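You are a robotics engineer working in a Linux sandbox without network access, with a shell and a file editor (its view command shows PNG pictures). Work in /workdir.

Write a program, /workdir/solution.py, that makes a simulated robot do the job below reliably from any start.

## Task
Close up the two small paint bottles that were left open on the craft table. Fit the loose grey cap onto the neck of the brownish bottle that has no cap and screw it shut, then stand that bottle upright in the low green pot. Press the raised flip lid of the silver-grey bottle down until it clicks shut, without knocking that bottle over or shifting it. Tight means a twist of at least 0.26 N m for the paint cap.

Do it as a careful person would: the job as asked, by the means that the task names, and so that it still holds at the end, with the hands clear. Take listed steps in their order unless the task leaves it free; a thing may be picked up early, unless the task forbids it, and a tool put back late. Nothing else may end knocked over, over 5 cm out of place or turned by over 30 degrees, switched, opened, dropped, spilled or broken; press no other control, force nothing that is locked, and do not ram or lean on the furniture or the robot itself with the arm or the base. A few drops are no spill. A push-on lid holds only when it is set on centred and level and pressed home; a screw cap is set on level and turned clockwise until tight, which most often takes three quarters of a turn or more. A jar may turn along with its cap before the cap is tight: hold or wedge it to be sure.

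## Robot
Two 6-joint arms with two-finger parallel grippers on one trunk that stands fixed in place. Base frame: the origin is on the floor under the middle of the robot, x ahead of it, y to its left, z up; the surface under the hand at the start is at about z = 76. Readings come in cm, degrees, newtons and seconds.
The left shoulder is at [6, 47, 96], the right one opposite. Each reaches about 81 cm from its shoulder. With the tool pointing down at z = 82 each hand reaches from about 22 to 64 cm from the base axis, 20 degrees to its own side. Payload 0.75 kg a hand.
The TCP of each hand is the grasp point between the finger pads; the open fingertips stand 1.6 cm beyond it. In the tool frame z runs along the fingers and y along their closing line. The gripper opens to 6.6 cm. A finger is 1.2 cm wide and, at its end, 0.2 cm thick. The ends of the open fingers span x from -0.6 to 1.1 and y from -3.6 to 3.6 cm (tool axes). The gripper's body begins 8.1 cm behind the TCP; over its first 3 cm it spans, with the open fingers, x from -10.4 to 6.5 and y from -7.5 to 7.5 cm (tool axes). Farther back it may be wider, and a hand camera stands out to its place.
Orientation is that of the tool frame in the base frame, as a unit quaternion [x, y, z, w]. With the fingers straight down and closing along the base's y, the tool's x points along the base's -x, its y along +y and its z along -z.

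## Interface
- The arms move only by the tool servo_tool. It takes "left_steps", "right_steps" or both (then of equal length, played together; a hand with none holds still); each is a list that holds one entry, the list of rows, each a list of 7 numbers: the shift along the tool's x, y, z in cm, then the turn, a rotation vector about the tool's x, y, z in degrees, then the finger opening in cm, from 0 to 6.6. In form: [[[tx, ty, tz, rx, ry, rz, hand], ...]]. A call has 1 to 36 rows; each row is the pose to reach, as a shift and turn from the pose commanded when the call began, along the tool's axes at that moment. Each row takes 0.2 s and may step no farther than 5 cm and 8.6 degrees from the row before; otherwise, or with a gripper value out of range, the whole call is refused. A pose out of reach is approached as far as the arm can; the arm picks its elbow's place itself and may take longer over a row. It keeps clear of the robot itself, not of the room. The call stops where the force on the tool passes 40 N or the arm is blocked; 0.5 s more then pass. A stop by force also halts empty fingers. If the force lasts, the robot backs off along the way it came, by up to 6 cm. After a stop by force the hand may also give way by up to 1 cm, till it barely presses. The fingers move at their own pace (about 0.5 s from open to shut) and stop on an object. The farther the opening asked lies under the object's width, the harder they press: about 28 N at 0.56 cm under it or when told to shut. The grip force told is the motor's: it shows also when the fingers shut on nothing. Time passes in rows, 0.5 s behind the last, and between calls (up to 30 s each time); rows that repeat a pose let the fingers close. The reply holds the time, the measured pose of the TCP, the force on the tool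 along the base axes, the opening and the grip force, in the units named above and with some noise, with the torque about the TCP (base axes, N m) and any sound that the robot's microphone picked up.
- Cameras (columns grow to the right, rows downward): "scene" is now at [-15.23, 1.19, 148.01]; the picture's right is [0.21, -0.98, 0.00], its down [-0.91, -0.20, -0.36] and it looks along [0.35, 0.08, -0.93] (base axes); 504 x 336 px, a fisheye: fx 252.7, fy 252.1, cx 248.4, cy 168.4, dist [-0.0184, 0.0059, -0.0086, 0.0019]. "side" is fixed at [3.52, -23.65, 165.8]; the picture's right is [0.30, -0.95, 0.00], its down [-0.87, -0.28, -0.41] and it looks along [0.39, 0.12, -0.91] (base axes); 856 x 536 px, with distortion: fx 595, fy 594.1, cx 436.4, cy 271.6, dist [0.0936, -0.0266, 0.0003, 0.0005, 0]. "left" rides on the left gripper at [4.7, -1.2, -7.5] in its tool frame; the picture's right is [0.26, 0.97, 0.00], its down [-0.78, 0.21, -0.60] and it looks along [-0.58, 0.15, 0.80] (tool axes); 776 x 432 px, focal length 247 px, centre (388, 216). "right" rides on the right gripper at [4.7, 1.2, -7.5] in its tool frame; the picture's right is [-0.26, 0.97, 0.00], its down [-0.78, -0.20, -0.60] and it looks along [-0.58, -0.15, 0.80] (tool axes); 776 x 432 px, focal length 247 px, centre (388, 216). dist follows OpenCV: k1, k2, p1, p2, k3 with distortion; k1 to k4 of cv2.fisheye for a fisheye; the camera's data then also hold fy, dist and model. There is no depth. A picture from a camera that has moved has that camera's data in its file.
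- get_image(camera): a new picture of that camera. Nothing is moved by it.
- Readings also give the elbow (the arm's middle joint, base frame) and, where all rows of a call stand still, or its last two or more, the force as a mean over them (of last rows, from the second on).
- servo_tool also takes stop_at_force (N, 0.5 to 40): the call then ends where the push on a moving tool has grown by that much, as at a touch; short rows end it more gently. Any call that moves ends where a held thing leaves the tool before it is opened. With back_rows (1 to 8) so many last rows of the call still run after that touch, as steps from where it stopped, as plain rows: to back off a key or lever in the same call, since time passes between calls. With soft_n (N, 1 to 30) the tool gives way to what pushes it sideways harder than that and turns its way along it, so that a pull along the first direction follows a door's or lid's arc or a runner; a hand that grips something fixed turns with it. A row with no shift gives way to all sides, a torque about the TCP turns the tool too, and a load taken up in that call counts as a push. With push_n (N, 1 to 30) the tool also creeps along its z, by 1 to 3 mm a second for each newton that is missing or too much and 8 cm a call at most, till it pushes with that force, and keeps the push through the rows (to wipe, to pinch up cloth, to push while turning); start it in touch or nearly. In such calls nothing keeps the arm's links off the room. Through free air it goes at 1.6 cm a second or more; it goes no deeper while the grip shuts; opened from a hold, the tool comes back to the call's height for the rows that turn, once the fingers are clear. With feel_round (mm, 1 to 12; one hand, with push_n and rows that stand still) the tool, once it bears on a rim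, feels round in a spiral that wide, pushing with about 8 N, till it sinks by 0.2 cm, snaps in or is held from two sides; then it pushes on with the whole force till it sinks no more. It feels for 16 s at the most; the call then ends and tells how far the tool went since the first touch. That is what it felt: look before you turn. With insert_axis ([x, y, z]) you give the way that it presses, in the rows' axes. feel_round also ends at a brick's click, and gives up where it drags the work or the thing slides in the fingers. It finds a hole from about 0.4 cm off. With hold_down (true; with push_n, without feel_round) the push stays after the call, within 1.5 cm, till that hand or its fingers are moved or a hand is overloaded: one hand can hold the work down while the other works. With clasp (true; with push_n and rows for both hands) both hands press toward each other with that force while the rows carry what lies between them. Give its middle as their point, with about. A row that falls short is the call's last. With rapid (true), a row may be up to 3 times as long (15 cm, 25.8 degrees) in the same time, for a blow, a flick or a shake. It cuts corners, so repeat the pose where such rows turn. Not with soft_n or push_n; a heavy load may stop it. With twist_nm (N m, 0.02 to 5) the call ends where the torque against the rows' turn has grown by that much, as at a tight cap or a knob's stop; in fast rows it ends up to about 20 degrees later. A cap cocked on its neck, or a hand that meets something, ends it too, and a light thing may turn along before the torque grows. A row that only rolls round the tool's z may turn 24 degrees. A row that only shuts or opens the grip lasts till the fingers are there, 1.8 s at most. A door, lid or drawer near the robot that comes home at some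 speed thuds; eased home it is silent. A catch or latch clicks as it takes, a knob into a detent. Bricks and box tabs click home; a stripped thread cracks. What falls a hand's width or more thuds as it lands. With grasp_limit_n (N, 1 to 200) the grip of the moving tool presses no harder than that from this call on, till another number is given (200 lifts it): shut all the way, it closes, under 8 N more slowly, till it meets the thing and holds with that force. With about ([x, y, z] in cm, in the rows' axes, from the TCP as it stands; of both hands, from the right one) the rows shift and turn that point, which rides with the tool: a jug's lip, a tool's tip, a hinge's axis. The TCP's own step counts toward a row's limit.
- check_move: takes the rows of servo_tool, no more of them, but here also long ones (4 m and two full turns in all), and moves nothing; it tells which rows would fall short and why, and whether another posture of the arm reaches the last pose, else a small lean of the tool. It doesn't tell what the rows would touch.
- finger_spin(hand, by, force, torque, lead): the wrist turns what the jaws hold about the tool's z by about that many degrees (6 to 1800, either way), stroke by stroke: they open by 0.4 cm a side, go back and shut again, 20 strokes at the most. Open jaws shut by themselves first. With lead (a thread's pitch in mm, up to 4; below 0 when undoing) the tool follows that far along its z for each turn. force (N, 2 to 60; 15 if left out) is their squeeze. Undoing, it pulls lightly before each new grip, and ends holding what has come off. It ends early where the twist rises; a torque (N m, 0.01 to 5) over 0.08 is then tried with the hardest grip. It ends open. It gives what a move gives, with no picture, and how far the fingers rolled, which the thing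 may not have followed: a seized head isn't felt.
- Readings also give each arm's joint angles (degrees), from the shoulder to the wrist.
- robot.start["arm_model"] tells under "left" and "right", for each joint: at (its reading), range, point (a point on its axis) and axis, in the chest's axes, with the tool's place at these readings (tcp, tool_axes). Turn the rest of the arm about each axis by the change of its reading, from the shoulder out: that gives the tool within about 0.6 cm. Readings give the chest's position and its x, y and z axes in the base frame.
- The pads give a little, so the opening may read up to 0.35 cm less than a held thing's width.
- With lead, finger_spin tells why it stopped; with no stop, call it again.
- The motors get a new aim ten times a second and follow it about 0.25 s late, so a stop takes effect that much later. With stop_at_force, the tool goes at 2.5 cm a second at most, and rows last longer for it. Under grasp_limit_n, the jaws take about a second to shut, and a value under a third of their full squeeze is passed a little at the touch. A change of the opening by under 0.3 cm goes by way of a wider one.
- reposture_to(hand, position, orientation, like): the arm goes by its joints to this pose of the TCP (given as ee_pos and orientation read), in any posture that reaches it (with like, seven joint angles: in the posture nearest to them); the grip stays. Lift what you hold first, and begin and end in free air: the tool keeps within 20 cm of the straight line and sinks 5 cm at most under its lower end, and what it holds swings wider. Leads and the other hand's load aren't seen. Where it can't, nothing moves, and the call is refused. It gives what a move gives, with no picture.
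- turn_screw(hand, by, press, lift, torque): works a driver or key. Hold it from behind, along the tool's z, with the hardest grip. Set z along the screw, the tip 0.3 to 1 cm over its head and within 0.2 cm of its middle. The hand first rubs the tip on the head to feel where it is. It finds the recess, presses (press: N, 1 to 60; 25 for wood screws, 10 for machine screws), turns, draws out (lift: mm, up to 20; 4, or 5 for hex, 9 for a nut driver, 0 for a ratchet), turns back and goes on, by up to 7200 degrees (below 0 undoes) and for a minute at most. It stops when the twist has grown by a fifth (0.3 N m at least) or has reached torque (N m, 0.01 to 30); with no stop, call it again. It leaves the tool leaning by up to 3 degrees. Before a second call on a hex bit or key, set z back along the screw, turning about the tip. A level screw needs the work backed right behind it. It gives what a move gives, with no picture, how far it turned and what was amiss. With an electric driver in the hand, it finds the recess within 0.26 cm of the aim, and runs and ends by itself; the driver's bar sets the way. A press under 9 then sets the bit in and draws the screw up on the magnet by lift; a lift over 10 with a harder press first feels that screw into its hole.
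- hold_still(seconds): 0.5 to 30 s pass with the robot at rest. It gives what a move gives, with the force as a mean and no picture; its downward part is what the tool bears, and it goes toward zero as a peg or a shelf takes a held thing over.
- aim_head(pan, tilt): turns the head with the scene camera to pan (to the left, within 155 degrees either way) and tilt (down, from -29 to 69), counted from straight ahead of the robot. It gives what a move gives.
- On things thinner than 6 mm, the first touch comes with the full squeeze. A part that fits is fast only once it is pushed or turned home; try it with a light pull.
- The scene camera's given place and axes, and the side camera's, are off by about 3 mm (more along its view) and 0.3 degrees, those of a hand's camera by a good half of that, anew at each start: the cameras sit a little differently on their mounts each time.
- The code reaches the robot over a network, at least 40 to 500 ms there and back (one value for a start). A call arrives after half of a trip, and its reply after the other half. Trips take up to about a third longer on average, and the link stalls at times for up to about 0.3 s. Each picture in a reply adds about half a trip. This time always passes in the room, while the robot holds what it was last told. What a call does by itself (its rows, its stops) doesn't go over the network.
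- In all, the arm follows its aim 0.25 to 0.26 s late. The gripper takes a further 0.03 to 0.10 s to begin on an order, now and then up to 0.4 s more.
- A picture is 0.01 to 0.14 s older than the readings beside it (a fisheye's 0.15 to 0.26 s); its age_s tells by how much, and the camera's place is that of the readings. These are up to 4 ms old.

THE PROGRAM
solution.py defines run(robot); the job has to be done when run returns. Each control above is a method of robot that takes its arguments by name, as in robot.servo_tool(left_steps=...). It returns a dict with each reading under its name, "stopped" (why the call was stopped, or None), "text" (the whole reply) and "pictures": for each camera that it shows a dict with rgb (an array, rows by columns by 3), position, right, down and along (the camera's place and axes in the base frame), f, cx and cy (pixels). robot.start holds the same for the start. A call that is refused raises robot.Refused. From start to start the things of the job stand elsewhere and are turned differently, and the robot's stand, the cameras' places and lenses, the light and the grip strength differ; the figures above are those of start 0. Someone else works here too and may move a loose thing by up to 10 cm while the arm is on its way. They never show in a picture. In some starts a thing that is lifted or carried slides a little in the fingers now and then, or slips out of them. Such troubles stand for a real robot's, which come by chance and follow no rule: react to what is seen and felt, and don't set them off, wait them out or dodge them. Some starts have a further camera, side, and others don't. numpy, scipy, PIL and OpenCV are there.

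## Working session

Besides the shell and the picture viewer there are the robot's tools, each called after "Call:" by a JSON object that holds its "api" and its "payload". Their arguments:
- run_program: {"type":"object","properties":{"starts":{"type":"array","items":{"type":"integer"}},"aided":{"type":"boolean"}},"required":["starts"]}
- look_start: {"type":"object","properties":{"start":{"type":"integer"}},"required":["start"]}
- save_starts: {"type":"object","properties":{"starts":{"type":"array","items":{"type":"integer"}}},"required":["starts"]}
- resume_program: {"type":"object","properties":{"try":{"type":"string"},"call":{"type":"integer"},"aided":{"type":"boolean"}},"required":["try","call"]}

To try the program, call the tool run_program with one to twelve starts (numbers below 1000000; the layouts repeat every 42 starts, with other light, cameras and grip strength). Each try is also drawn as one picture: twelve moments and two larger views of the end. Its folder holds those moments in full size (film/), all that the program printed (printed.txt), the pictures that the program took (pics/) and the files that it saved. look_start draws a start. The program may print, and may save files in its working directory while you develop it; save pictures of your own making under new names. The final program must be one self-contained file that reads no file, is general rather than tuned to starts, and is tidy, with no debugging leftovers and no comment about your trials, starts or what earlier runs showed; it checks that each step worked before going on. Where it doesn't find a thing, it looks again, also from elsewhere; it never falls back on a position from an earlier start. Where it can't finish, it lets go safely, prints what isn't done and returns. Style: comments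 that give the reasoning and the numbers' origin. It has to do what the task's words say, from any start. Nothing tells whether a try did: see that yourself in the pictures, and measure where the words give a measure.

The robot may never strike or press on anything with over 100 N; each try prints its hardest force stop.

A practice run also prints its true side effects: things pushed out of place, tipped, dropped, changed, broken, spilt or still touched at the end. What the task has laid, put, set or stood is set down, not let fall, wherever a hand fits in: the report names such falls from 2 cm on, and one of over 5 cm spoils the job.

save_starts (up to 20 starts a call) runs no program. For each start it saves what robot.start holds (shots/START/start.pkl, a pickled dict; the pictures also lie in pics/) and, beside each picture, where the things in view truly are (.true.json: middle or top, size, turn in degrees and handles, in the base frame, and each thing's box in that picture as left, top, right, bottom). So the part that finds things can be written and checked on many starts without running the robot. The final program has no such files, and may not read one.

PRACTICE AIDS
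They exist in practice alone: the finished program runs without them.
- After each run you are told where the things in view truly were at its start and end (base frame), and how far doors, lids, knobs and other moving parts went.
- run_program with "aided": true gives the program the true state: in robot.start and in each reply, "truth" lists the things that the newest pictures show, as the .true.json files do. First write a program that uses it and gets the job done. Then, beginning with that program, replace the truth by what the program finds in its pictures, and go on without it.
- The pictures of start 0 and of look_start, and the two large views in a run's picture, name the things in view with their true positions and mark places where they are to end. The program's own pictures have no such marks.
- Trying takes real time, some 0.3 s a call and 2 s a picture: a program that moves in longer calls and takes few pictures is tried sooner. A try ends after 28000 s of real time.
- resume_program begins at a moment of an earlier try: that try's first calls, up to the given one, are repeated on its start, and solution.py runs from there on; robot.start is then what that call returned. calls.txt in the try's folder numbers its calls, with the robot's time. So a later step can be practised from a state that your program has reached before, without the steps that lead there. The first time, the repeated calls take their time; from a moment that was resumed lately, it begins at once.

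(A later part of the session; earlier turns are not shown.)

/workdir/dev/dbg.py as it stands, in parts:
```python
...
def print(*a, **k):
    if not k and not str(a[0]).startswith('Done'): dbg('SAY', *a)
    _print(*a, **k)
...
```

Call:
{"api": "run_program", "payload": {"starts": [40,41,1003,20511,333338,77777]}}

```text
start 40: the program ran to its end; ended at 448 s after 231 calls; force stops 0; side effects: none; picture: runs/038_start40/film.png
truly, at the start (base frame, cm): stone taupe paint bottle middle [44.4, -7.8, 80.7], turned 105.0 degrees; water pot top [35.3, -27.8, 76.4], turned 82.0 degrees; silver bottle flip lid middle [48.2, 3.6, 87.2], turned to 70.0 degrees (shut 0.0, open 150.0); paint cap middle [47.0, 4.0, 84.9], turned 180.0 degrees; silver paint bottle middle [47.0, 4.0, 80.7], turned 180.0 degrees; water pot middle [35.3, -27.8, 79.2], turned 82.0 degrees; stone taupe bottle flip lid middle [47.0, -22.0, 78.0], turned to -0.0 degrees (shut 0.0, open 150.0); paint cap middle [47.0, -22.0, 76.8], turned 180.0 degrees; flat paintbrush middle [57.8, -14.7, 77.2], turned 0.0 degrees; clay heart middle [64.4, -6.6, 77.4], turned 180.0 degrees; tea biscuit middle [67.5, 23.8, 79.2], turned 177.0 degrees; tea biscuit middle [68.2, 22.2, 79.0], turned 177.0 degrees; grape middle [70.4, 18.3, 79.9], turned 180.0 degrees; grape middle [71.7, 16.6, 80.7], turned 180.0 degrees; grape middle [71.4, 19.9, 80.6], turned 180.0 degrees; grape middle [72.5, 19.2, 82.2], turned 180.0 degrees
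truly, at the end (base frame, cm): stone taupe paint bottle middle [35.4, -27.7, 81.1], turned 77.0 degrees; water pot top [35.3, -27.8, 76.4], turned 82.0 degrees; silver bottle flip lid middle [46.8, 3.9, 86.0], turned to -0.0 degrees (shut 0.0, open 150.0); stone taupe bottle flip lid middle [35.3, -27.7, 86.4], turned to -0.0 degrees (shut 0.0, open 150.0); paint cap middle [35.4, -27.7, 85.3], turned 104.0 degrees; water pot middle [35.3, -27.8, 79.2], turned 82.0 degrees; paint cap middle [46.8, 3.9, 84.9], turned 180.0 degrees; red paint dish middle [45.0, -58.0, 77.3], turned 180.0 degrees; silver paint bottle middle [46.8, 3.9, 80.7], turned 180.0 degrees; fine paintbrush middle [33.0, -68.3, 76.4], turned -89.0 degrees; blue paint dish middle [45.0, -66.5, 77.3], turned 180.0 degrees; wide paintbrush middle [37.0, -68.3, 76.4], turned -89.0 degrees; blank canvas middle [63.0, -51.0, 76.8], turned -92.0 degrees; flat paintbrush middle [57.8, -14.7, 77.2], turned 0.0 degrees; tea biscuit middle [68.2, 22.2, 79.0], turned 177.0 degrees; yellow paint dish middle [45.0, -75.0, 77.3], turned 180.0 degrees
truly, parts that move: silver bottle flip lid turns from 0 (shut) to 150 (open) degrees: 70 at the start, -0 to 70 on the way, -0 at the end; stone taupe bottle flip lid turns from 0 (shut) to 150 (open) degrees: -0 at the start, -0 to 0.1 on the way, -0 at the end; raw sienna bottle flip lid turns from 0 (shut) to 150 (open) degrees: 0 at the start, 0 to 0 on the way, 0 at the end; snow white bottle flip lid turns from 0 (shut) to 150 (open) degrees: -0 at the start, -0 to -0 on the way, -0 at the end; ivory bottle flip lid turns from 0 (shut) to 150 (open) degrees: -0 at the start, -0 to -0 on the way, -0 at the end
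The cap took 382 degrees and 0.45 N m.
Done: screwing the cap on the brown bottle
Done: standing that bottle in the green pot
Done: shutting the silver bottle's flip lid

start 41: the program ran to its end; ended at 448 s after 208 calls; force stops 0; side effects: none; picture: runs/038_start41/film.png
truly, at the start (base frame, cm): stone taupe paint bottle middle [46.2, -5.9, 80.7], turned 70.0 degrees; water pot top [43.0, -39.1, 76.4], turned 95.0 degrees; silver bottle flip lid middle [48.2, 3.6, 87.2], turned to 70.0 degrees (shut 0.0, open 150.0); paint cap middle [47.0, 4.0, 84.9], turned 180.0 degrees; silver paint bottle middle [47.0, 4.0, 80.7], turned 180.0 degrees; water pot middle [43.0, -39.1, 79.2], turned 95.0 degrees; stone taupe bottle flip lid middle [47.0, -22.0, 78.0], turned to -0.0 degrees (shut 0.0, open 150.0); paint cap middle [47.0, -22.0, 76.8], turned 180.0 degrees; flat paintbrush middle [57.8, -14.7, 77.2], turned 0.0 degrees; red paint dish middle [45.0, -58.0, 77.3], turned 180.0 degrees; clay heart middle [64.4, -6.6, 77.4], turned 180.0 degrees; blank canvas middle [63.0, -51.0, 76.8], turned -92.0 degrees; tea biscuit middle [67.5, 23.8, 79.2], turned 177.0 degrees; tea biscuit middle [68.2, 22.2, 79.0], turned 177.0 degrees; grape middle [69.1, 19.1, 78.5], turned 180.0 degrees; clay flower middle [69.9, -16.9, 78.9], turned 180.0 degrees
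truly, at the end (base frame, cm): stone taupe paint bottle middle [43.0, -39.1, 81.1], turned 67.0 degrees; water pot top [43.0, -39.1, 76.4], turned 95.0 degrees; silver bottle flip lid middle [47.2, 3.8, 86.0], turned to -0.0 degrees (shut 0.0, open 150.0); stone taupe bottle flip lid middle [43.0, -39.1, 86.4], turned to -0.0 degrees (shut 0.0, open 150.0); paint cap middle [43.0, -39.1, 85.3], turned 130.0 degrees; water pot middle [43.0, -39.1, 79.2], turned 95.0 degrees; paint cap middle [47.2, 3.8, 84.9], turned 180.0 degrees; red paint dish middle [45.0, -58.0, 77.3], turned 180.0 degrees; silver paint bottle middle [47.2, 3.8, 80.7], turned 180.0 degrees; fine paintbrush middle [33.0, -68.3, 76.4], turned -89.0 degrees; blue paint dish middle [45.0, -66.5, 77.3], turned 180.0 degrees; wide paintbrush middle [37.0, -68.3, 76.4], turned -89.0 degrees; blank canvas middle [63.0, -51.0, 76.8], turned -92.0 degrees; flat paintbrush middle [57.8, -14.7, 77.2], turned 0.0 degrees; tea biscuit middle [67.5, 23.8, 79.2], turned 177.0 degrees; tea biscuit middle [68.2, 22.2, 79.0], turned 177.0 degrees
truly, parts that move: silver bottle flip lid turns from 0 (shut) to 150 (open) degrees: 70 at the start, -0 to 70 on the way, -0 at the end; stone taupe bottle flip lid turns from 0 (shut) to 150 (open) degrees: -0 at the start, -0 to 0.2 on the way, -0 at the end; raw sienna bottle flip lid turns from 0 (shut) to 150 (open) degrees: 0 at the start, 0 to 0 on the way, 0 at the end; snow white bottle flip lid turns from 0 (shut) to 150 (open) degrees: -0 at the start, -0 to -0 on the way, -0 at the end; ivory bottle flip lid turns from 0 (shut) to 150 (open) degrees: -0 at the start, -0 to -0 on the way, -0 at the end
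The cap took 359 degrees and 0.38 N m.
Done: screwing the cap on the brown bottle
Done: standing that bottle in the green pot
Done: shutting the silver bottle's flip lid

start 1003: the program ran to its end; ended at 437 s after 205 calls; force stops 0; side effects: none; picture: runs/038_start1003/film.png
truly, at the start (base frame, cm): stone taupe paint bottle middle [48.8, -7.7, 80.7], turned -14.0 degrees; water pot top [40.8, -30.8, 76.4], turned -33.0 degrees; silver bottle flip lid middle [53.2, 3.6, 87.2], turned to 70.0 degrees (shut 0.0, open 150.0); paint cap middle [52.0, 4.0, 84.9], turned 180.0 degrees; water pot middle [40.8, -30.8, 79.2], turned -33.0 degrees; silver paint bottle middle [52.0, 4.0, 80.7], turned 180.0 degrees; stone taupe bottle flip lid middle [52.0, -22.0, 78.0], turned to -0.0 degrees (shut 0.0, open 150.0); paint cap middle [52.0, -22.0, 76.8], turned 180.0 degrees; flat paintbrush middle [62.8, -14.7, 77.2], turned 0.0 degrees; right table drawer middle [47.9, -29.0, 65.3], slid to 0.0 (shut 0.0, open 33.0); red paint dish middle [50.0, -58.0, 77.3], turned 180.0 degrees
truly, at the end (base frame, cm): stone taupe paint bottle middle [40.8, -30.8, 81.1], turned -11.0 degrees; water pot top [40.8, -30.8, 76.4], turned -33.0 degrees; silver bottle flip lid middle [51.9, 3.9, 86.0], turned to -0.0 degrees (shut 0.0, open 150.0); stone taupe bottle flip lid middle [40.7, -30.8, 86.4], turned to -0.0 degrees (shut 0.0, open 150.0); paint cap middle [40.8, -30.8, 85.3], turned 139.0 degrees; water pot middle [40.8, -30.8, 79.2], turned -33.0 degrees; paint cap middle [52.0, 3.9, 84.9], turned 180.0 degrees; red paint dish middle [50.0, -58.0, 77.3], turned 180.0 degrees; silver paint bottle middle [52.0, 3.9, 80.7], turned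 180.0 degrees; fine paintbrush middle [38.0, -68.3, 76.4], turned -89.0 degrees; right table drawer middle [47.9, -29.0, 65.3], slid to 0.0 (shut 0.0, open 33.0); wide paintbrush middle [42.0, -68.3, 76.4], turned -89.0 degrees; blue paint dish middle [50.0, -66.5, 77.3], turned 180.0 degrees; left table drawer middle [48.0, 43.0, 65.3], slid to 0.0 (shut 0.0, open 33.0); blank canvas middle [68.0, -51.0, 76.8], turned -92.0 degrees; flat paintbrush middle [62.8, -14.7, 77.2], turned 0.0 degrees
truly, parts that move: silver bottle flip lid turns from 0 (shut) to 150 (open) degrees: 70 at the start, -0 to 70 on the way, -0 at the end; stone taupe bottle flip lid turns from 0 (shut) to 150 (open) degrees: -0 at the start, -0 to 0.2 on the way, -0 at the end; right table drawer slides from 0 (shut) to 330 (open) mm: 0 at the start, 0 to 0 on the way, 0 at the end; left table drawer slides from 0 (shut) to 330 (open) mm: 0 at the start, 0 to 0 on the way, 0 at the end; raw sienna bottle flip lid turns from 0 (shut) to 150 (open) degrees: 0 at the start, 0 to 0 on the way, 0 at the end
The cap took 350 degrees and 0.46 N m.
Done: screwing the cap on the brown bottle
Done: standing that bottle in the green pot
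Done: shutting the silver bottle's flip lid

start 20511: the program ran to its end; ended at 435 s after 208 calls; force stops 0; side effects: none; picture: runs/038_start20511/film.png
truly, at the start (base frame, cm): stone taupe paint bottle middle [45.6, -4.6, 80.7], turned -178.0 degrees; water pot top [37.7, -42.9, 76.4], turned -100.0 degrees; silver bottle flip lid middle [48.2, 3.6, 87.2], turned to 70.0 degrees (shut 0.0, open 150.0); paint cap middle [47.0, 4.0, 84.9], turned 180.0 degrees; silver paint bottle middle [47.0, 4.0, 80.7], turned 180.0 degrees; stone taupe bottle flip lid middle [47.0, -22.0, 78.0], turned to -0.0 degrees (shut 0.0, open 150.0); paint cap middle [47.0, -22.0, 76.8], turned 180.0 degrees; water pot middle [37.7, -42.9, 79.2], turned -100.0 degrees; flat paintbrush middle [57.8, -14.7, 77.2], turned 0.0 degrees; clay heart middle [64.4, -6.6, 77.4], turned 180.0 degrees; tea biscuit middle [67.5, 23.8, 79.2], turned 177.0 degrees; tea biscuit middle [68.2, 22.2, 79.0], turned 177.0 degrees; grape middle [70.4, 18.3, 79.9], turned 180.0 degrees; grape middle [71.7, 16.6, 80.7], turned 180.0 degrees; grape middle [72.5, 19.2, 82.2], turned 180.0 degrees; grape middle [71.4, 19.9, 80.6], turned 180.0 degrees
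truly, at the end (base frame, cm): stone taupe paint bottle middle [37.8, -42.8, 81.1], turned 167.0 degrees; water pot top [37.7, -42.9, 76.4], turned -100.0 degrees; silver bottle flip lid middle [47.0, 4.0, 86.0], turned to -0.0 degrees (shut 0.0, open 150.0); stone taupe bottle flip lid middle [37.8, -42.8, 86.4], turned to -0.0 degrees (shut 0.0, open 150.0); paint cap middle [37.8, -42.8, 85.3], turned 119.0 degrees; water pot middle [37.7, -42.9, 79.2], turned -100.0 degrees; paint cap middle [47.1, 4.0, 84.9], turned 180.0 degrees; red paint dish middle [45.0, -58.0, 77.3], turned 180.0 degrees; silver paint bottle middle [47.1, 4.0, 80.7], turned 180.0 degrees; fine paintbrush middle [33.0, -68.3, 76.4], turned -89.0 degrees; blue paint dish middle [45.0, -66.5, 77.3], turned 180.0 degrees; wide paintbrush middle [37.0, -68.3, 76.4], turned -89.0 degrees; blank canvas middle [63.0, -51.0, 76.8], turned -92.0 degrees; flat paintbrush middle [57.8, -14.7, 77.2], turned 0.0 degrees; tea biscuit middle [68.2, 22.2, 79.0], turned 177.0 degrees; yellow paint dish middle [45.0, -75.0, 77.3], turned 180.0 degrees
truly, parts that move: silver bottle flip lid turns from 0 (shut) to 150 (open) degrees: 70 at the start, -0 to 70 on the way, -0 at the end; stone taupe bottle flip lid turns from 0 (shut) to 150 (open) degrees: -0 at the start, -0 to 0.3 on the way, -0 at the end; raw sienna bottle flip lid turns from 0 (shut) to 150 (open) degrees: 0 at the start, 0 to 0 on the way, 0 at the end; snow white bottle flip lid turns from 0 (shut) to 150 (open) degrees: -0 at the start, -0 to -0 on the way, -0 at the end; ivory bottle flip lid turns from 0 (shut) to 150 (open) degrees: -0 at the start, -0 to -0 on the way, -0 at the end
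The cap took 370 degrees and 0.48 N m.
Done: screwing the cap on the brown bottle
Done: standing that bottle in the green pot
Done: shutting the silver bottle's flip lid

start 333338: the program ran to its end; ended at 590 s after 270 calls; force stops 0; side effects: none; picture: runs/038_start333338/film.png
truly, at the start (base frame, cm): stone taupe paint bottle middle [43.7, -5.4, 80.7], turned -144.0 degrees; water pot top [37.1, -32.7, 76.4], turned 117.0 degrees; silver bottle flip lid middle [48.2, 3.6, 87.2], turned to 70.0 degrees (shut 0.0, open 150.0); paint cap middle [47.0, 4.0, 84.9], turned 180.0 degrees; silver paint bottle middle [47.0, 4.0, 80.7], turned 180.0 degrees; stone taupe bottle flip lid middle [47.0, -22.0, 78.0], turned to -0.0 degrees (shut 0.0, open 150.0); water pot middle [37.1, -32.7, 79.2], turned 117.0 degrees; paint cap middle [47.0, -22.0, 76.8], turned 180.0 degrees; flat paintbrush middle [57.8, -14.7, 77.2], turned 0.0 degrees; clay heart middle [64.4, -6.6, 77.4], turned 180.0 degrees; clay flower middle [69.9, -16.9, 78.9], turned 180.0 degrees; tea biscuit middle [67.5, 23.8, 79.2], turned 177.0 degrees; tea biscuit middle [68.2, 22.2, 79.0], turned 177.0 degrees; grape middle [70.4, 18.3, 79.9], turned 180.0 degrees; grape middle [71.7, 16.6, 80.7], turned 180.0 degrees; grape middle [72.5, 19.2, 82.2], turned 180.0 degrees
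truly, at the end (base frame, cm): stone taupe paint bottle middle [37.3, -32.6, 81.1], turned -163.0 degrees; water pot top [37.1, -32.7, 76.4], turned 117.0 degrees; silver bottle flip lid middle [46.9, 3.9, 86.0], turned to -0.0 degrees (shut 0.0, open 150.0); stone taupe bottle flip lid middle [37.3, -32.6, 86.4], turned to -0.0 degrees (shut 0.0, open 150.0); paint cap middle [37.3, -32.6, 85.3], turned 116.0 degrees; water pot middle [37.1, -32.7, 79.2], turned 117.0 degrees; paint cap middle [46.9, 3.9, 84.9], turned 180.0 degrees; red paint dish middle [45.0, -58.0, 77.3], turned 180.0 degrees; silver paint bottle middle [46.9, 3.9, 80.7], turned 180.0 degrees; fine paintbrush middle [33.0, -68.3, 76.4], turned -89.0 degrees; blue paint dish middle [45.0, -66.5, 77.3], turned 180.0 degrees; wide paintbrush middle [37.0, -68.3, 76.4], turned -89.0 degrees; blank canvas middle [63.0, -51.0, 76.8], turned -92.0 degrees; flat paintbrush middle [57.8, -14.7, 77.2], turned 0.0 degrees; tea biscuit middle [67.5, 23.8, 79.2], turned 177.0 degrees; tea biscuit middle [68.2, 22.2, 79.0], turned 177.0 degrees
truly, parts that move: silver bottle flip lid turns from 0 (shut) to 150 (open) degrees: 70 at the start, -0 to 70 on the way, -0 at the end; stone taupe bottle flip lid turns from 0 (shut) to 150 (open) degrees: -0 at the start, -0 to 0.3 on the way, -0 at the end; ivory bottle flip lid turns from 0 (shut) to 150 (open) degrees: -0 at the start, -0 to -0 on the way, -0 at the end; raw sienna bottle flip lid turns from 0 (shut) to 150 (open) degrees: 0 at the start, 0 to 0 on the way, 0 at the end; snow white bottle flip lid turns from 0 (shut) to 150 (open) degrees: -0 at the start, -0 to -0 on the way, -0 at the end
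The cap took 368 degrees and 0.44 N m.
Trouble: stopped in row 9 (right hand): the held thing left the tool; the commanded pose is now the measured one
Done: screwing the cap on the brown bottle
Done: standing that bottle in the green pot
Done: shutting the silver bottle's flip lid

start 77777: the program ran to its end; ended at 476 s after 237 calls; force stops 0; side effects: none; picture: runs/038_start77777/film.png
truly, at the start (base frame, cm): stone taupe paint bottle middle [47.7, -9.4, 80.7], turned -166.0 degrees; water pot top [38.5, -38.2, 76.4], turned -31.0 degrees; silver bottle flip lid middle [48.2, 3.6, 87.2], turned to 70.0 degrees (shut 0.0, open 150.0); paint cap middle [47.0, 4.0, 84.9], turned 180.0 degrees; silver paint bottle middle [47.0, 4.0, 80.7], turned -180.0 degrees; water pot middle [38.5, -38.2, 79.2], turned -31.0 degrees; stone taupe bottle flip lid middle [47.0, -22.0, 78.0], turned to -0.0 degrees (shut 0.0, open 150.0); paint cap middle [47.0, -22.0, 76.8], turned 180.0 degrees; flat paintbrush middle [57.9, -14.7, 77.2], turned 0.0 degrees
truly, at the end (base frame, cm): stone taupe paint bottle middle [38.5, -38.3, 81.1], turned 160.0 degrees; water pot top [38.5, -38.2, 76.4], turned -31.0 degrees; silver bottle flip lid middle [47.0, 4.1, 86.0], turned to -0.0 degrees (shut 0.0, open 150.0); stone taupe bottle flip lid middle [38.5, -38.3, 86.4], turned to -0.0 degrees (shut 0.0, open 150.0); paint cap middle [38.5, -38.3, 85.3], turned 101.0 degrees; water pot middle [38.5, -38.2, 79.2], turned -31.0 degrees; red paint dish middle [45.0, -58.0, 77.3], turned 180.0 degrees; paint cap middle [47.0, 4.1, 84.9], turned 179.0 degrees; silver paint bottle middle [47.0, 4.1, 80.7], turned 179.0 degrees; fine paintbrush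 middle [33.0, -68.3, 76.4], turned -89.0 degrees; blue paint dish middle [45.0, -66.5, 77.3], turned 180.0 degrees; wide paintbrush middle [37.0, -68.3, 76.4], turned -89.0 degrees; blank canvas middle [63.0, -51.0, 76.8], turned -92.0 degrees; flat paintbrush middle [57.9, -14.7, 77.2], turned 0.0 degrees; tea biscuit middle [67.4, 23.8, 79.2], turned 177.0 degrees; tea biscuit middle [68.1, 22.3, 79.0], turned 177.0 degrees
truly, parts that move: silver bottle flip lid turns from 0 (shut) to 150 (open) degrees: 70 at the start, -0 to 70 on the way, -0 at the end; stone taupe bottle flip lid turns from 0 (shut) to 150 (open) degrees: -0 at the start, -0 to 0.4 on the way, -0 at the end; ivory bottle flip lid turns from 0 (shut) to 150 (open) degrees: -0 at the start, -0 to -0 on the way, -0 at the end; raw sienna bottle flip lid turns from 0 (shut) to 150 (open) degrees: 0 at the start, 0 to 0 on the way, 0 at the end; snow white bottle flip lid turns from 0 (shut) to 150 (open) degrees: -0 at the start, -0 to -0 on the way, -0 at the end
The cap took 386 degrees and 0.50 N m.
Done: screwing the cap on the brown bottle
Done: standing that bottle in the green pot
Done: shutting the silver bottle's flip lid
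```

View /workdir/runs/038_start333338/film.png

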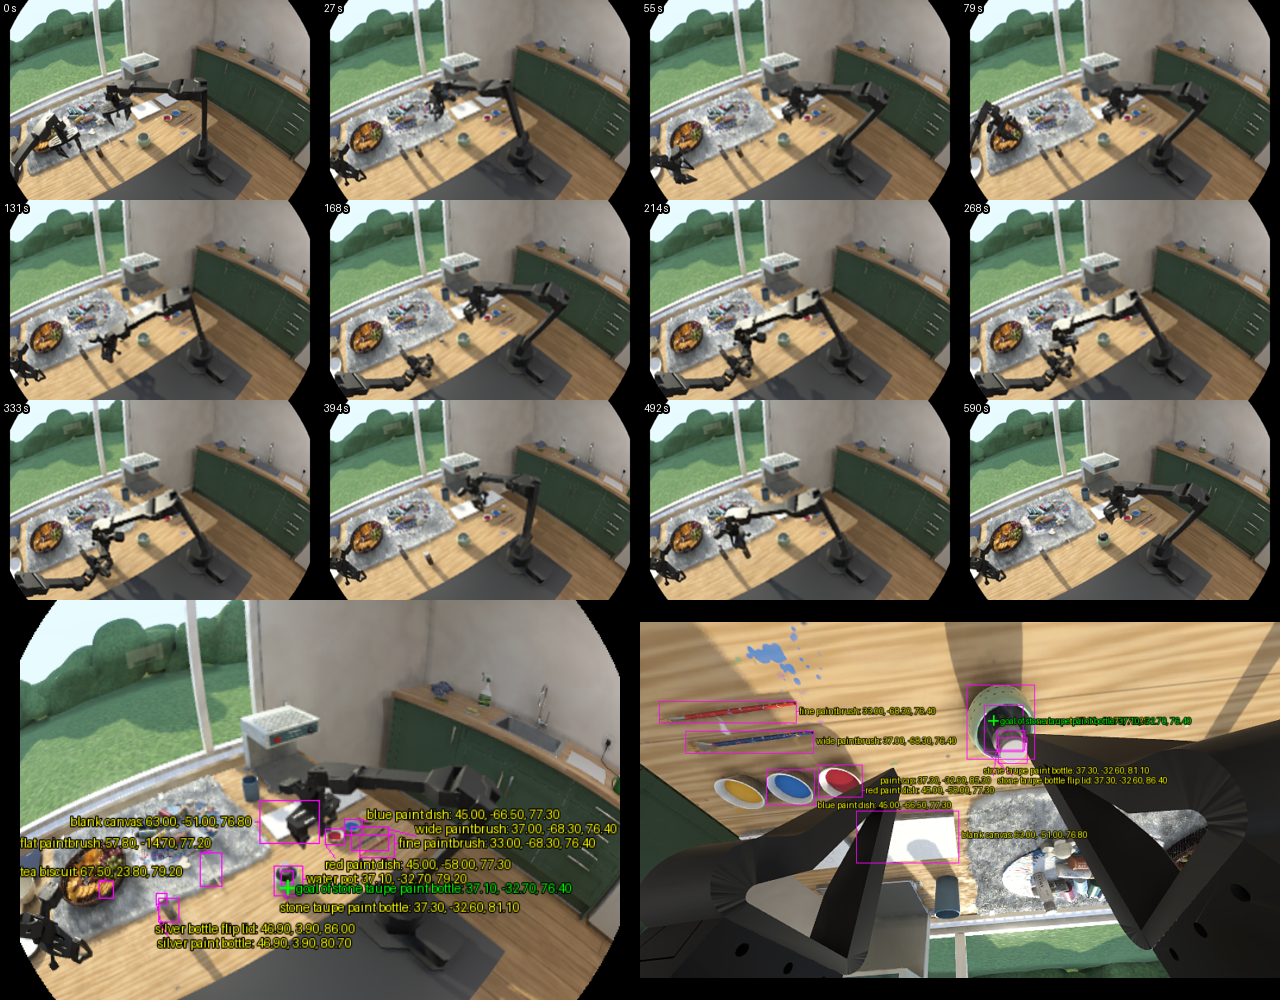

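```bash
cd /workdir; python -c "
for n in [120001,4244,56789,910010,250003,8433]: print(n,n%42)"
```

```text
120001 7
4244 2
56789 5
910010 38
250003 19
8433 33
```

Call:
{"api": "run_program", "payload": {"starts": [120010,4263,56806,909999,250003,8432]}}

```text
start 120010: the program ran to its end; ended at 487 s after 239 calls; force stops 0; side effects: none; picture: runs/039_start120010/film.png
truly, at the start (base frame, cm): stone taupe paint bottle middle [46.3, -2.8, 80.7], turned -122.0 degrees; water pot top [35.2, -24.6, 76.4], turned 57.0 degrees; silver bottle flip lid middle [48.2, 8.6, 87.2], turned to 70.0 degrees (shut 0.0, open 150.0); paint cap middle [47.0, 9.0, 84.9], turned 180.0 degrees; water pot middle [35.2, -24.6, 79.2], turned 57.0 degrees; silver paint bottle middle [47.0, 9.0, 80.7], turned 180.0 degrees; stone taupe bottle flip lid middle [47.0, -17.0, 78.0], turned to -0.0 degrees (shut 0.0, open 150.0); paint cap middle [47.0, -17.0, 76.8], turned 180.0 degrees; flat paintbrush middle [57.8, -9.7, 77.2], turned 0.0 degrees; clay heart middle [64.4, -1.6, 77.4], turned 180.0 degrees; red paint dish middle [45.0, -53.0, 77.3], turned 180.0 degrees; grape middle [70.4, 23.3, 79.9], turned 180.0 degrees; tea biscuit middle [68.2, 27.2, 79.0], turned 177.0 degrees; tea biscuit middle [67.5, 28.8, 79.2], turned 177.0 degrees; clay flower middle [69.9, -11.9, 78.9], turned 180.0 degrees; grape middle [71.7, 21.6, 80.7], turned 180.0 degrees
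truly, at the end (base frame, cm): stone taupe paint bottle middle [35.3, -24.6, 81.1], turned -128.0 degrees; water pot top [35.2, -24.6, 76.4], turned 57.0 degrees; silver bottle flip lid middle [46.9, 8.9, 86.0], turned to -0.0 degrees (shut 0.0, open 150.0); stone taupe bottle flip lid middle [35.3, -24.6, 86.4], turned to -0.0 degrees (shut 0.0, open 150.0); paint cap middle [35.3, -24.6, 85.3], turned 54.0 degrees; water pot middle [35.2, -24.6, 79.2], turned 57.0 degrees; paint cap middle [46.9, 8.9, 84.9], turned -180.0 degrees; red paint dish middle [45.0, -53.0, 77.3], turned 180.0 degrees; silver paint bottle middle [46.9, 8.9, 80.7], turned -180.0 degrees; fine paintbrush middle [33.0, -63.3, 76.4], turned -89.0 degrees; blue paint dish middle [45.0, -61.5, 77.3], turned 180.0 degrees; wide paintbrush middle [37.0, -63.3, 76.4], turned -89.0 degrees; blank canvas middle [63.0, -46.0, 76.8], turned -92.0 degrees; yellow paint dish middle [45.0, -70.0, 77.3], turned 180.0 degrees; tea biscuit middle [68.2, 27.2, 79.0], turned 177.0 degrees; flat paintbrush middle [57.8, -9.7, 77.2], turned 0.0 degrees
truly, parts that move: silver bottle flip lid turns from 0 (shut) to 150 (open) degrees: 70 at the start, -0 to 70 on the way, -0 at the end; stone taupe bottle flip lid turns from 0 (shut) to 150 (open) degrees: -0 at the start, -0 to 0.6 on the way, -0 at the end; ivory bottle flip lid turns from 0 (shut) to 150 (open) degrees: -0 at the start, -0 to -0 on the way, -0 at the end; raw sienna bottle flip lid turns from 0 (shut) to 150 (open) degrees: 0 at the start, 0 to 0 on the way, 0 at the end; snow white bottle flip lid turns from 0 (shut) to 150 (open) degrees: -0 at the start, -0 to -0 on the way, -0 at the end
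The cap took 429 degrees and 0.42 N m.
Done: screwing the cap on the brown bottle
Done: standing that bottle in the green pot
Done: shutting the silver bottle's flip lid

start 4263: the program ran to its end; ended at 1023 s after 438 calls; force stops 0; side effects: spilled 24 ml or g; something was spilt; picture: runs/039_start4263/film.png
truly, at the start (base frame, cm): stone taupe paint bottle middle [43.8, -7.1, 80.7], turned 53.0 degrees; water pot top [36.5, -21.6, 76.4], turned 46.0 degrees; silver bottle flip lid middle [48.2, 8.6, 87.2], turned to 70.0 degrees (shut 0.0, open 150.0); paint cap middle [47.0, 9.0, 84.9], turned 180.0 degrees; silver paint bottle middle [47.0, 9.0, 80.7], turned 180.0 degrees; water pot middle [36.5, -21.6, 79.2], turned 46.0 degrees; stone taupe bottle flip lid middle [47.0, -17.0, 78.0], turned to -0.0 degrees (shut 0.0, open 150.0); paint cap middle [47.0, -17.0, 76.8], turned 180.0 degrees; flat paintbrush middle [57.8, -9.7, 77.2], turned 0.0 degrees; clay heart middle [64.4, -1.6, 77.4], turned 180.0 degrees; tea biscuit middle [67.5, 28.8, 79.2], turned 177.0 degrees; tea biscuit middle [68.2, 27.2, 79.0], turned 177.0 degrees; grape middle [70.4, 23.3, 79.9], turned 180.0 degrees; grape middle [71.7, 21.6, 80.7], turned 180.0 degrees
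truly, at the end (base frame, cm): stone taupe paint bottle middle [30.8, -7.5, 77.7], turned 55.0 degrees; water pot top [36.5, -21.6, 76.4], turned 46.0 degrees; silver bottle flip lid middle [47.1, 8.9, 86.0], turned to -0.0 degrees (shut 0.0, open 150.0); water pot middle [36.5, -21.6, 79.2], turned 46.0 degrees; paint cap middle [47.1, 8.8, 84.9], turned -180.0 degrees; red paint dish middle [45.0, -53.0, 77.3], turned 180.0 degrees; silver paint bottle middle [47.1, 8.8, 80.7], turned -180.0 degrees; stone taupe bottle flip lid middle [47.0, -17.0, 78.0], turned to -0.0 degrees (shut 0.0, open 150.0); fine paintbrush middle [33.0, -63.3, 76.4], turned -89.0 degrees; paint cap middle [47.0, -17.0, 76.8], turned 180.0 degrees; blue paint dish middle [45.0, -61.5, 77.3], turned 180.0 degrees; wide paintbrush middle [37.0, -63.3, 76.4], turned -89.0 degrees; blank canvas middle [63.0, -46.0, 76.8], turned -92.0 degrees; yellow paint dish middle [45.0, -70.0, 77.3], turned 180.0 degrees; tea biscuit middle [68.2, 27.2, 79.0], turned 177.0 degrees; flat paintbrush middle [57.8, -9.7, 77.2], turned 0.0 degrees
truly, parts that move: silver bottle flip lid turns from 0 (shut) to 150 (open) degrees: 70 at the start, -0 to 70 on the way, -0 at the end; stone taupe bottle flip lid turns from 0 (shut) to 150 (open) degrees: -0 at the start, -0 to -0 on the way, -0 at the end; raw sienna bottle flip lid turns from 0 (shut) to 150 (open) degrees: 0 at the start, 0 to 0 on the way, 0 at the end
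Trouble: something holds the right hand up
Trouble: the right arm does not reach [33.  3. 93.]
While letting go: something holds the right hand up
Trouble: the right arm does not reach [33.  3. 93.]
Trouble: the right arm does not reach [33.  3. 93.]
Trouble: the right arm does not reach [33.  3. 93.]
NOT done: screwing the cap on the brown bottle
NOT done: standing that bottle in the green pot
Done: shutting the silver bottle's flip lid

start 56806: the program ran to its end; ended at 425 s after 218 calls; force stops 0; side effects: none; picture: runs/039_start56806/film.png
truly, at the start (base frame, cm): stone taupe paint bottle middle [44.1, -10.7, 80.7], turned 17.0 degrees; water pot top [45.1, -35.7, 76.4], turned 44.0 degrees; silver bottle flip lid middle [48.2, 3.6, 87.2], turned to 70.0 degrees (shut 0.0, open 150.0); paint cap middle [47.0, 4.0, 84.9], turned 180.0 degrees; silver paint bottle middle [47.0, 4.0, 80.7], turned 180.0 degrees; stone taupe bottle flip lid middle [47.0, -22.0, 78.0], turned to -0.0 degrees (shut 0.0, open 150.0); water pot middle [45.1, -35.7, 79.2], turned 44.0 degrees; paint cap middle [47.0, -22.0, 76.8], turned 180.0 degrees; flat paintbrush middle [57.8, -14.7, 77.2], turned 0.0 degrees
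truly, at the end (base frame, cm): stone taupe paint bottle middle [45.1, -35.7, 81.1], turned 1.0 degrees; water pot top [45.1, -35.7, 76.4], turned 44.0 degrees; silver bottle flip lid middle [47.1, 4.0, 86.0], turned to -0.0 degrees (shut 0.0, open 150.0); stone taupe bottle flip lid middle [45.1, -35.6, 86.4], turned to -0.0 degrees (shut 0.0, open 150.0); paint cap middle [45.1, -35.7, 85.3], turned 121.0 degrees; water pot middle [45.1, -35.7, 79.2], turned 44.0 degrees; paint cap middle [47.2, 4.0, 84.9], turned -180.0 degrees; red paint dish middle [45.0, -58.0, 77.3], turned 180.0 degrees; silver paint bottle middle [47.2, 4.0, 80.7], turned -180.0 degrees; fine paintbrush middle [33.0, -68.3, 76.4], turned -89.0 degrees; blue paint dish middle [45.0, -66.5, 77.3], turned 180.0 degrees; wide paintbrush middle [37.0, -68.3, 76.4], turned -89.0 degrees; blank canvas middle [63.0, -51.0, 76.8], turned -92.0 degrees; flat paintbrush middle [57.8, -14.7, 77.2], turned 0.0 degrees; tea biscuit middle [67.5, 23.8, 79.2], turned 177.0 degrees; tea biscuit middle [68.2, 22.2, 79.0], turned 177.0 degrees
truly, parts that move: silver bottle flip lid turns from 0 (shut) to 150 (open) degrees: 70 at the start, -0 to 70 on the way, -0 at the end; stone taupe bottle flip lid turns from 0 (shut) to 150 (open) degrees: -0 at the start, -0 to 0.3 on the way, -0 at the end; ivory bottle flip lid turns from 0 (shut) to 150 (open) degrees: -0 at the start, -0 to -0 on the way, -0 at the end; raw sienna bottle flip lid turns from 0 (shut) to 150 (open) degrees: 0 at the start, 0 to 0 on the way, 0 at the end; snow white bottle flip lid turns from 0 (shut) to 150 (open) degrees: -0 at the start, -0 to -0 on the way, -0 at the end
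The cap took 370 degrees and 0.37 N m.
Done: screwing the cap on the brown bottle
Done: standing that bottle in the green pot
Done: shutting the silver bottle's flip lid

start 909999: the program ran to its end; ended at 625 s after 300 calls; force stops 1, the hardest at 40 N; side effects: none; picture: runs/039_start909999/film.png
truly, at the start (base frame, cm): stone taupe paint bottle middle [46.4, -14.0, 80.7], turned -121.0 degrees; water pot top [37.7, -46.3, 76.4], turned -28.0 degrees; silver bottle flip lid middle [48.2, -1.4, 87.2], turned to 70.0 degrees (shut 0.0, open 150.0); paint cap middle [47.0, -1.0, 84.9], turned 180.0 degrees; water pot middle [37.7, -46.3, 79.2], turned -28.0 degrees; silver paint bottle middle [47.0, -1.0, 80.7], turned 180.0 degrees; stone taupe bottle flip lid middle [47.0, -27.0, 78.0], turned to -0.0 degrees (shut 0.0, open 150.0); paint cap middle [47.0, -27.0, 76.8], turned 180.0 degrees; red paint dish middle [45.0, -63.0, 77.3], turned 180.0 degrees; flat paintbrush middle [57.8, -19.7, 77.2], turned 0.0 degrees
truly, at the end (base frame, cm): stone taupe paint bottle middle [37.7, -46.4, 81.1], turned -144.0 degrees; water pot top [37.7, -46.3, 76.4], turned -28.0 degrees; silver bottle flip lid middle [47.0, -1.2, 86.0], turned to -0.0 degrees (shut 0.0, open 150.0); stone taupe bottle flip lid middle [37.7, -46.3, 86.4], turned to -0.0 degrees (shut 0.0, open 150.0); paint cap middle [37.7, -46.4, 85.3], turned 27.0 degrees; water pot middle [37.7, -46.3, 79.2], turned -28.0 degrees; paint cap middle [47.0, -1.2, 84.9], turned 180.0 degrees; red paint dish middle [45.0, -63.0, 77.3], turned 180.0 degrees; silver paint bottle middle [47.0, -1.2, 80.7], turned 180.0 degrees; flat paintbrush middle [57.8, -19.7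, 77.2], turned 0.0 degrees; fine paintbrush middle [33.0, -73.3, 76.4], turned -89.0 degrees; blank canvas middle [63.0, -56.0, 76.8], turned -92.0 degrees; blue paint dish middle [45.0, -71.5, 77.3], turned 180.0 degrees; tea biscuit middle [67.5, 18.8, 79.2], turned 177.0 degrees; wide paintbrush middle [37.0, -73.3, 76.4], turned -89.0 degrees; tea biscuit middle [68.2, 17.2, 79.0], turned 177.0 degrees
truly, parts that move: silver bottle flip lid turns from 0 (shut) to 150 (open) degrees: 70 at the start, -0 to 70 on the way, -0 at the end; stone taupe bottle flip lid turns from 0 (shut) to 150 (open) degrees: -0 at the start, -0 to 0.7 on the way, -0 at the end; ivory bottle flip lid turns from 0 (shut) to 150 (open) degrees: -0 at the start, -0 to -0 on the way, -0 at the end; raw sienna bottle flip lid turns from 0 (shut) to 150 (open) degrees: 0 at the start, 0 to 0 on the way, 0 at the end; snow white bottle flip lid turns from 0 (shut) to 150 (open) degrees: -0 at the start, -0 to -0 on the way, -0 at the end
Trouble: stopped in row 9 (left hand): the force on the tool passed its limit at 40 N (the readings are from after the stop); the commanded pose is now the measured one
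The cap took 470 degrees and 0.52 N m.
Done: screwing the cap on the brown bottle
Done: standing that bottle in the green pot
Done: shutting the silver bottle's flip lid

start 250003: the program ran to its end; ended at 465 s after 233 calls; force stops 0; side effects: none; picture: runs/039_start250003/film.png
truly, at the start (base frame, cm): stone taupe paint bottle middle [50.0, -14.7, 80.7], turned 156.0 degrees; water pot top [41.9, -27.2, 76.4], turned -127.0 degrees; silver bottle flip lid middle [53.2, -1.4, 87.2], turned to 70.0 degrees (shut 0.0, open 150.0); paint cap middle [52.0, -1.0, 84.9], turned 180.0 degrees; water pot middle [41.9, -27.2, 79.2], turned -127.0 degrees; silver paint bottle middle [52.0, -1.0, 80.7], turned 180.0 degrees; stone taupe bottle flip lid middle [52.0, -27.0, 78.0], turned to -0.0 degrees (shut 0.0, open 150.0); paint cap middle [52.0, -27.0, 76.8], turned 180.0 degrees; flat paintbrush middle [62.8, -19.7, 77.2], turned 0.0 degrees; right table drawer middle [47.9, -34.0, 65.3], slid to 0.0 (shut 0.0, open 33.0); clay heart middle [69.4, -11.6, 77.4], turned 180.0 degrees; tea biscuit middle [72.5, 18.8, 79.2], turned 177.0 degrees; tea biscuit middle [73.2, 17.2, 79.0], turned 177.0 degrees
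truly, at the end (base frame, cm): stone taupe paint bottle middle [41.9, -27.2, 81.1], turned 135.0 degrees; water pot top [41.9, -27.2, 76.4], turned -127.0 degrees; silver bottle flip lid middle [52.0, -1.0, 86.0], turned to -0.0 degrees (shut 0.0, open 150.0); stone taupe bottle flip lid middle [41.8, -27.1, 86.4], turned to -0.0 degrees (shut 0.0, open 150.0); paint cap middle [41.9, -27.2, 85.3], turned 115.0 degrees; water pot middle [41.9, -27.2, 79.2], turned -127.0 degrees; right table drawer middle [47.9, -34.0, 65.3], slid to 0.0 (shut 0.0, open 33.0); red paint dish middle [50.0, -63.0, 77.3], turned 180.0 degrees; paint cap middle [52.1, -1.0, 84.9], turned -180.0 degrees; silver paint bottle middle [52.1, -1.0, 80.7], turned -180.0 degrees; left table drawer middle [48.0, 38.0, 65.3], slid to 0.0 (shut 0.0, open 33.0); fine paintbrush middle [38.0, -73.3, 76.4], turned -89.0 degrees; flat paintbrush middle [62.8, -19.7, 77.2], turned 0.0 degrees; blue paint dish middle [50.0, -71.5, 77.3], turned 180.0 degrees; wide paintbrush middle [42.0, -73.3, 76.4], turned -89.0 degrees
truly, parts that move: silver bottle flip lid turns from 0 (shut) to 150 (open) degrees: 70 at the start, -0 to 70 on the way, -0 at the end; stone taupe bottle flip lid turns from 0 (shut) to 150 (open) degrees: -0 at the start, -0 to -0 on the way, -0 at the end; right table drawer slides from 0 (shut) to 330 (open) mm: 0 at the start, 0 to 0 on the way, 0 at the end; left table drawer slides from 0 (shut) to 330 (open) mm: 0 at the start, 0 to 0 on the way, 0 at the end; raw sienna bottle flip lid turns from 0 (shut) to 150 (open) degrees: 0 at the start, 0 to 0 on the way, 0 at the end
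The cap took 380 degrees and 0.49 N m.
Done: screwing the cap on the brown bottle
Done: standing that bottle in the green pot
Done: shutting the silver bottle's flip lid

start 8432: the program ran to its end; ended at 409 s after 207 calls; force stops 0; side effects: none; picture: runs/039_start8432/film.png
truly, at the start (base frame, cm): stone taupe paint bottle middle [45.1, -3.5, 80.7], turned 56.0 degrees; water pot top [45.0, -27.5, 76.4], turned 52.0 degrees; silver bottle flip lid middle [48.2, 8.6, 87.2], turned to 70.0 degrees (shut 0.0, open 150.0); paint cap middle [47.0, 9.0, 84.9], turned 180.0 degrees; silver paint bottle middle [47.0, 9.0, 80.7], turned 180.0 degrees; stone taupe bottle flip lid middle [47.0, -17.0, 78.0], turned to -0.0 degrees (shut 0.0, open 150.0); water pot middle [45.0, -27.5, 79.2], turned 52.0 degrees; paint cap middle [47.0, -17.0, 76.8], turned 180.0 degrees; flat paintbrush middle [57.8, -9.7, 77.2], turned 0.0 degrees; clay heart middle [64.4, -1.6, 77.4], turned 180.0 degrees; grape middle [69.1, 24.1, 78.5], turned 180.0 degrees; grape middle [70.4, 23.3, 79.9], turned 180.0 degrees; tea biscuit middle [68.2, 27.2, 79.0], turned 177.0 degrees; tea biscuit middle [67.5, 28.8, 79.2], turned 177.0 degrees; grape middle [71.7, 21.6, 80.7], turned 180.0 degrees; grape middle [72.5, 24.2, 82.2], turned 180.0 degrees
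truly, at the end (base frame, cm): stone taupe paint bottle middle [45.0, -27.5, 81.1], turned 57.0 degrees; water pot top [45.0, -27.5, 76.4], turned 52.0 degrees; silver bottle flip lid middle [47.0, 8.9, 86.0], turned to -0.0 degrees (shut 0.0, open 150.0); stone taupe bottle flip lid middle [45.0, -27.4, 86.4], turned to -0.0 degrees (shut 0.0, open 150.0); paint cap middle [45.0, -27.5, 85.3], turned 129.0 degrees; water pot middle [45.0, -27.5, 79.2], turned 52.0 degrees; paint cap middle [47.0, 8.9, 84.9], turned 180.0 degrees; red paint dish middle [45.0, -53.0, 77.3], turned 180.0 degrees; silver paint bottle middle [47.0, 8.9, 80.7], turned 180.0 degrees; fine paintbrush middle [33.0, -63.3, 76.4], turned -89.0 degrees; blue paint dish middle [45.0, -61.5, 77.3], turned 180.0 degrees; wide paintbrush middle [37.0, -63.3, 76.4], turned -89.0 degrees; blank canvas middle [63.0, -46.0, 76.8], turned -92.0 degrees; yellow paint dish middle [45.0, -70.0, 77.3], turned 180.0 degrees; tea biscuit middle [67.5, 28.8, 79.2], turned 177.0 degrees; flat paintbrush middle [57.8, -9.7, 77.2], turned 0.0 degrees
truly, parts that move: silver bottle flip lid turns from 0 (shut) to 150 (open) degrees: 70 at the start, -0 to 70 on the way, -0 at the end; stone taupe bottle flip lid turns from 0 (shut) to 150 (open) degrees: -0 at the start, -0 to 0.6 on the way, -0 at the end; dryer switch turns from -10 (shut) to 10 (open) degrees: -10 at the start, -10 to -10 on the way, -10 at the end; raw sienna bottle flip lid turns from 0 (shut) to 150 (open) degrees: 0 at the start, 0 to 0 on the way, 0 at the end; snow white bottle flip lid turns from 0 (shut) to 150 (open) degrees: -0 at the start, -0 to -0 on the way, -0 at the end; ivory bottle flip lid turns from 0 (shut) to 150 (open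) degrees: -0 at the start, -0 to -0 on the way, -0 at the end
The cap took 353 degrees and 0.43 N m.
Done: screwing the cap on the brown bottle
Done: standing that bottle in the green pot
Done: shutting the silver bottle's flip lid
```

```bash
cd /workdir; ls runs/039_start4263/pics | grep png | tr '\n' ' ' | cut -c1-1200; echo; sed -n '40,75p' runs/039_start4263/calls.txt | tr '\n' ';'; echo; ls runs/039_start909999/pics | grep png | tr '\n' ' ' | cut -c1-1600; cat dev/mont.py; cat dev/show.py
```

```text
000_left.png 000_right.png 000_scene.png 000_side.png 004_right.png 006_right.png 009_right.png 011_right.png 014_right.png 016_right.png 019_right.png 021_right.png 024_right.png 026_right.png 029_right.png 031_right.png 034_right.png 038_left.png 040_left.png 043_left.png 045_left.png 048_left.png 050_left.png 053_left.png 058_right.png 060_right.png 067_right.png 070_right.png 087_right.png 090_right.png 092_right.png 094_right.png 097_right.png 099_right.png 101_right.png 104_right.png 106_right.png 108_right.png 111_right.png 113_right.png 115_right.png 119_left.png 121_left.png 123_left.png 126_left.png 128_left.png 130_left.png 133_left.png 137_right.png 139_right.png 158_right.png 160_right.png 162_right.png 165_right.png 167_right.png 169_right.png 171_right.png 173_right.png 176_right.png 178_right.png 180_right.png 182_right.png 184_right.png 188_left.png 190_left.png 192_left.png 194_left.png 196_left.png 198_left.png 201_left.png 205_right.png 207_right.png 220_right.png 222_right.png 224_right.png 226_right.png 229_right.png 231_right.png 233_right.png 235_right.png 237_right.png 239_right.png 241_right.png 244_right.png 246_right.png 249_left.png 251_left.png 253_lef

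40 65.5 s get_image;41 70.2 s servo_tool;42 70.3 s get_image;43 75.6 s servo_tool;44 104.5 s servo_tool;45 104.6 s get_image;46 107.0 s servo_tool;47 107.2 s get_image;48 109.1 s servo_tool;49 110.6 s servo_tool;50 112.2 s servo_tool;51 113.8 s servo_tool;52 115.3 s servo_tool;53 115.4 s get_image;54 118.3 s servo_tool;55 118.5 s get_image;56 120.3 s servo_tool;57 121.9 s servo_tool;58 123.8 s servo_tool;59 125.2 s servo_tool;60 128.3 s servo_tool;61 129.9 s servo_tool;62 131.9 s servo_tool;63 134.7 s servo_tool;64 137.8 s servo_tool;65 141.2 s servo_tool;66 142.6 s servo_tool;67 144.0 s servo_tool;68 147.1 s servo_tool;69 147.2 s get_image;70 148.8 s servo_tool;71 148.9 s get_image;72 152.4 s servo_tool;73 152.6 s get_image;74 155.3 s servo_tool;75 155.4 s get_image;
000_left.png 000_right.png 000_scene.png 000_side.png 004_right.png 006_right.png 009_right.png 011_right.png 014_right.png 016_right.png 019_right.png 021_right.png 024_right.png 026_right.png 029_right.png 031_right.png 034_right.png 038_left.png 040_left.png 043_left.png 045_left.png 048_left.png 050_left.png 058_right.png 061_right.png 064_right.png 066_right.png 069_right.png 071_right.png 074_right.png 076_right.png 079_right.png 081_right.png 084_right.png 086_right.png 089_right.png 092_left.png 095_left.png 097_left.png 100_left.png 102_left.png 105_left.png 107_left.png 112_right.png 114_right.png 121_right.png 123_right.png 130_right.png 134_left.png 136_left.png 138_left.png 143_right.png 145_right.png 153_right.png 165_right.png 175_right.png 182_right.png 192_right.png 200_right.png 209_right.png 221_right.png 228_right.png 236_right.png 247_right.png 265_right.png 283_right.png 294_right.png 296_right.png 303_right.png 305_right.png 306_right.png 309_right.png 315_right.png 318_left.png 320_left.png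 322_left.png 327_right.png 344_right.png 
import sys,cv2,numpy as np
# mont.py out cols width file[:x0,y0,x1,y1] ...
out,cols,w=sys.argv[1],int(sys.argv[2]),int(sys.argv[3])
ims=[]
for a in sys.argv[4:]:
    f,*c=a.split(':');im=cv2.imread(f)
    if c:
        x0,y0,x1,y1=map(int,c[0].split(','));im=im[y0:y1,x0:x1]
    im=cv2.resize(im,(w,int(im.shape[0]*w/im.shape[1])),interpolation=cv2.INTER_CUBIC if w>im.shape[1] else cv2.INTER_AREA)
    p=f.split('/');lab=p[-1][:-4]+' '+''.join(q for q in p if 'start' in q)
    cv2.putText(im,lab,(3,14),0,.5,(0,255,0),1);ims.append(im)
h=max(i.shape[0] for i in ims)
ims=[np.pad(i,((0,h-i.shape[0]),(0,0),(0,0))) for i in ims]
while len(ims)%cols: ims.append(ims[0]*0)
cv2.imwrite(out,np.vstack([np.hstack(ims[i:i+cols]) for i in range(0,len(ims),cols)]))
# show.py RUN cols width n[:x0,y0,x1,y1] ...   pictures by dbg call number -> /tmp/m.png
import sys
sys.path.insert(0,'/workdir/dev')
from common import *
cols,w=int(sys.argv[1]),int(sys.argv[2]);ims=[];P={}
for a in sys.argv[3:]:
    if 'start' in a:
        run=a;P=[None]+[l for l in log(a)[1:] if l[0]!='note'];continue
    n,*c=a.split(':');l=P[int(n)];im=np.ascontiguousarray(l[2]['pictures'][l[1]['camera']]['rgb'][...,::-1])
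    if c:
        x0,y0,x1,y1=map(int,c[0].split(','));im=im[y0:y1,x0:x1]
    im=cv2.resize(im,(w,int(im.shape[0]*w/im.shape[1])),interpolation=cv2.INTER_CUBIC if w>im.shape[1] else cv2.INTER_AREA)
    cv2.putText(im,run+' #'+n,(3,14),0,.5,(0,255,0),1);ims.append(im)
h=max(i.shape[0] for i in ims)
ims=[np.pad(i,((0,h-i.shape[0]),(0,0),(0,0))) for i in ims]
while len(ims)%cols: ims.append(ims[0]*0)
cv2.imwrite('/tmp/m.png',np.vstack([np.hstack(ims[i:i+cols]) for i in range(0,len(ims),cols)]))
```

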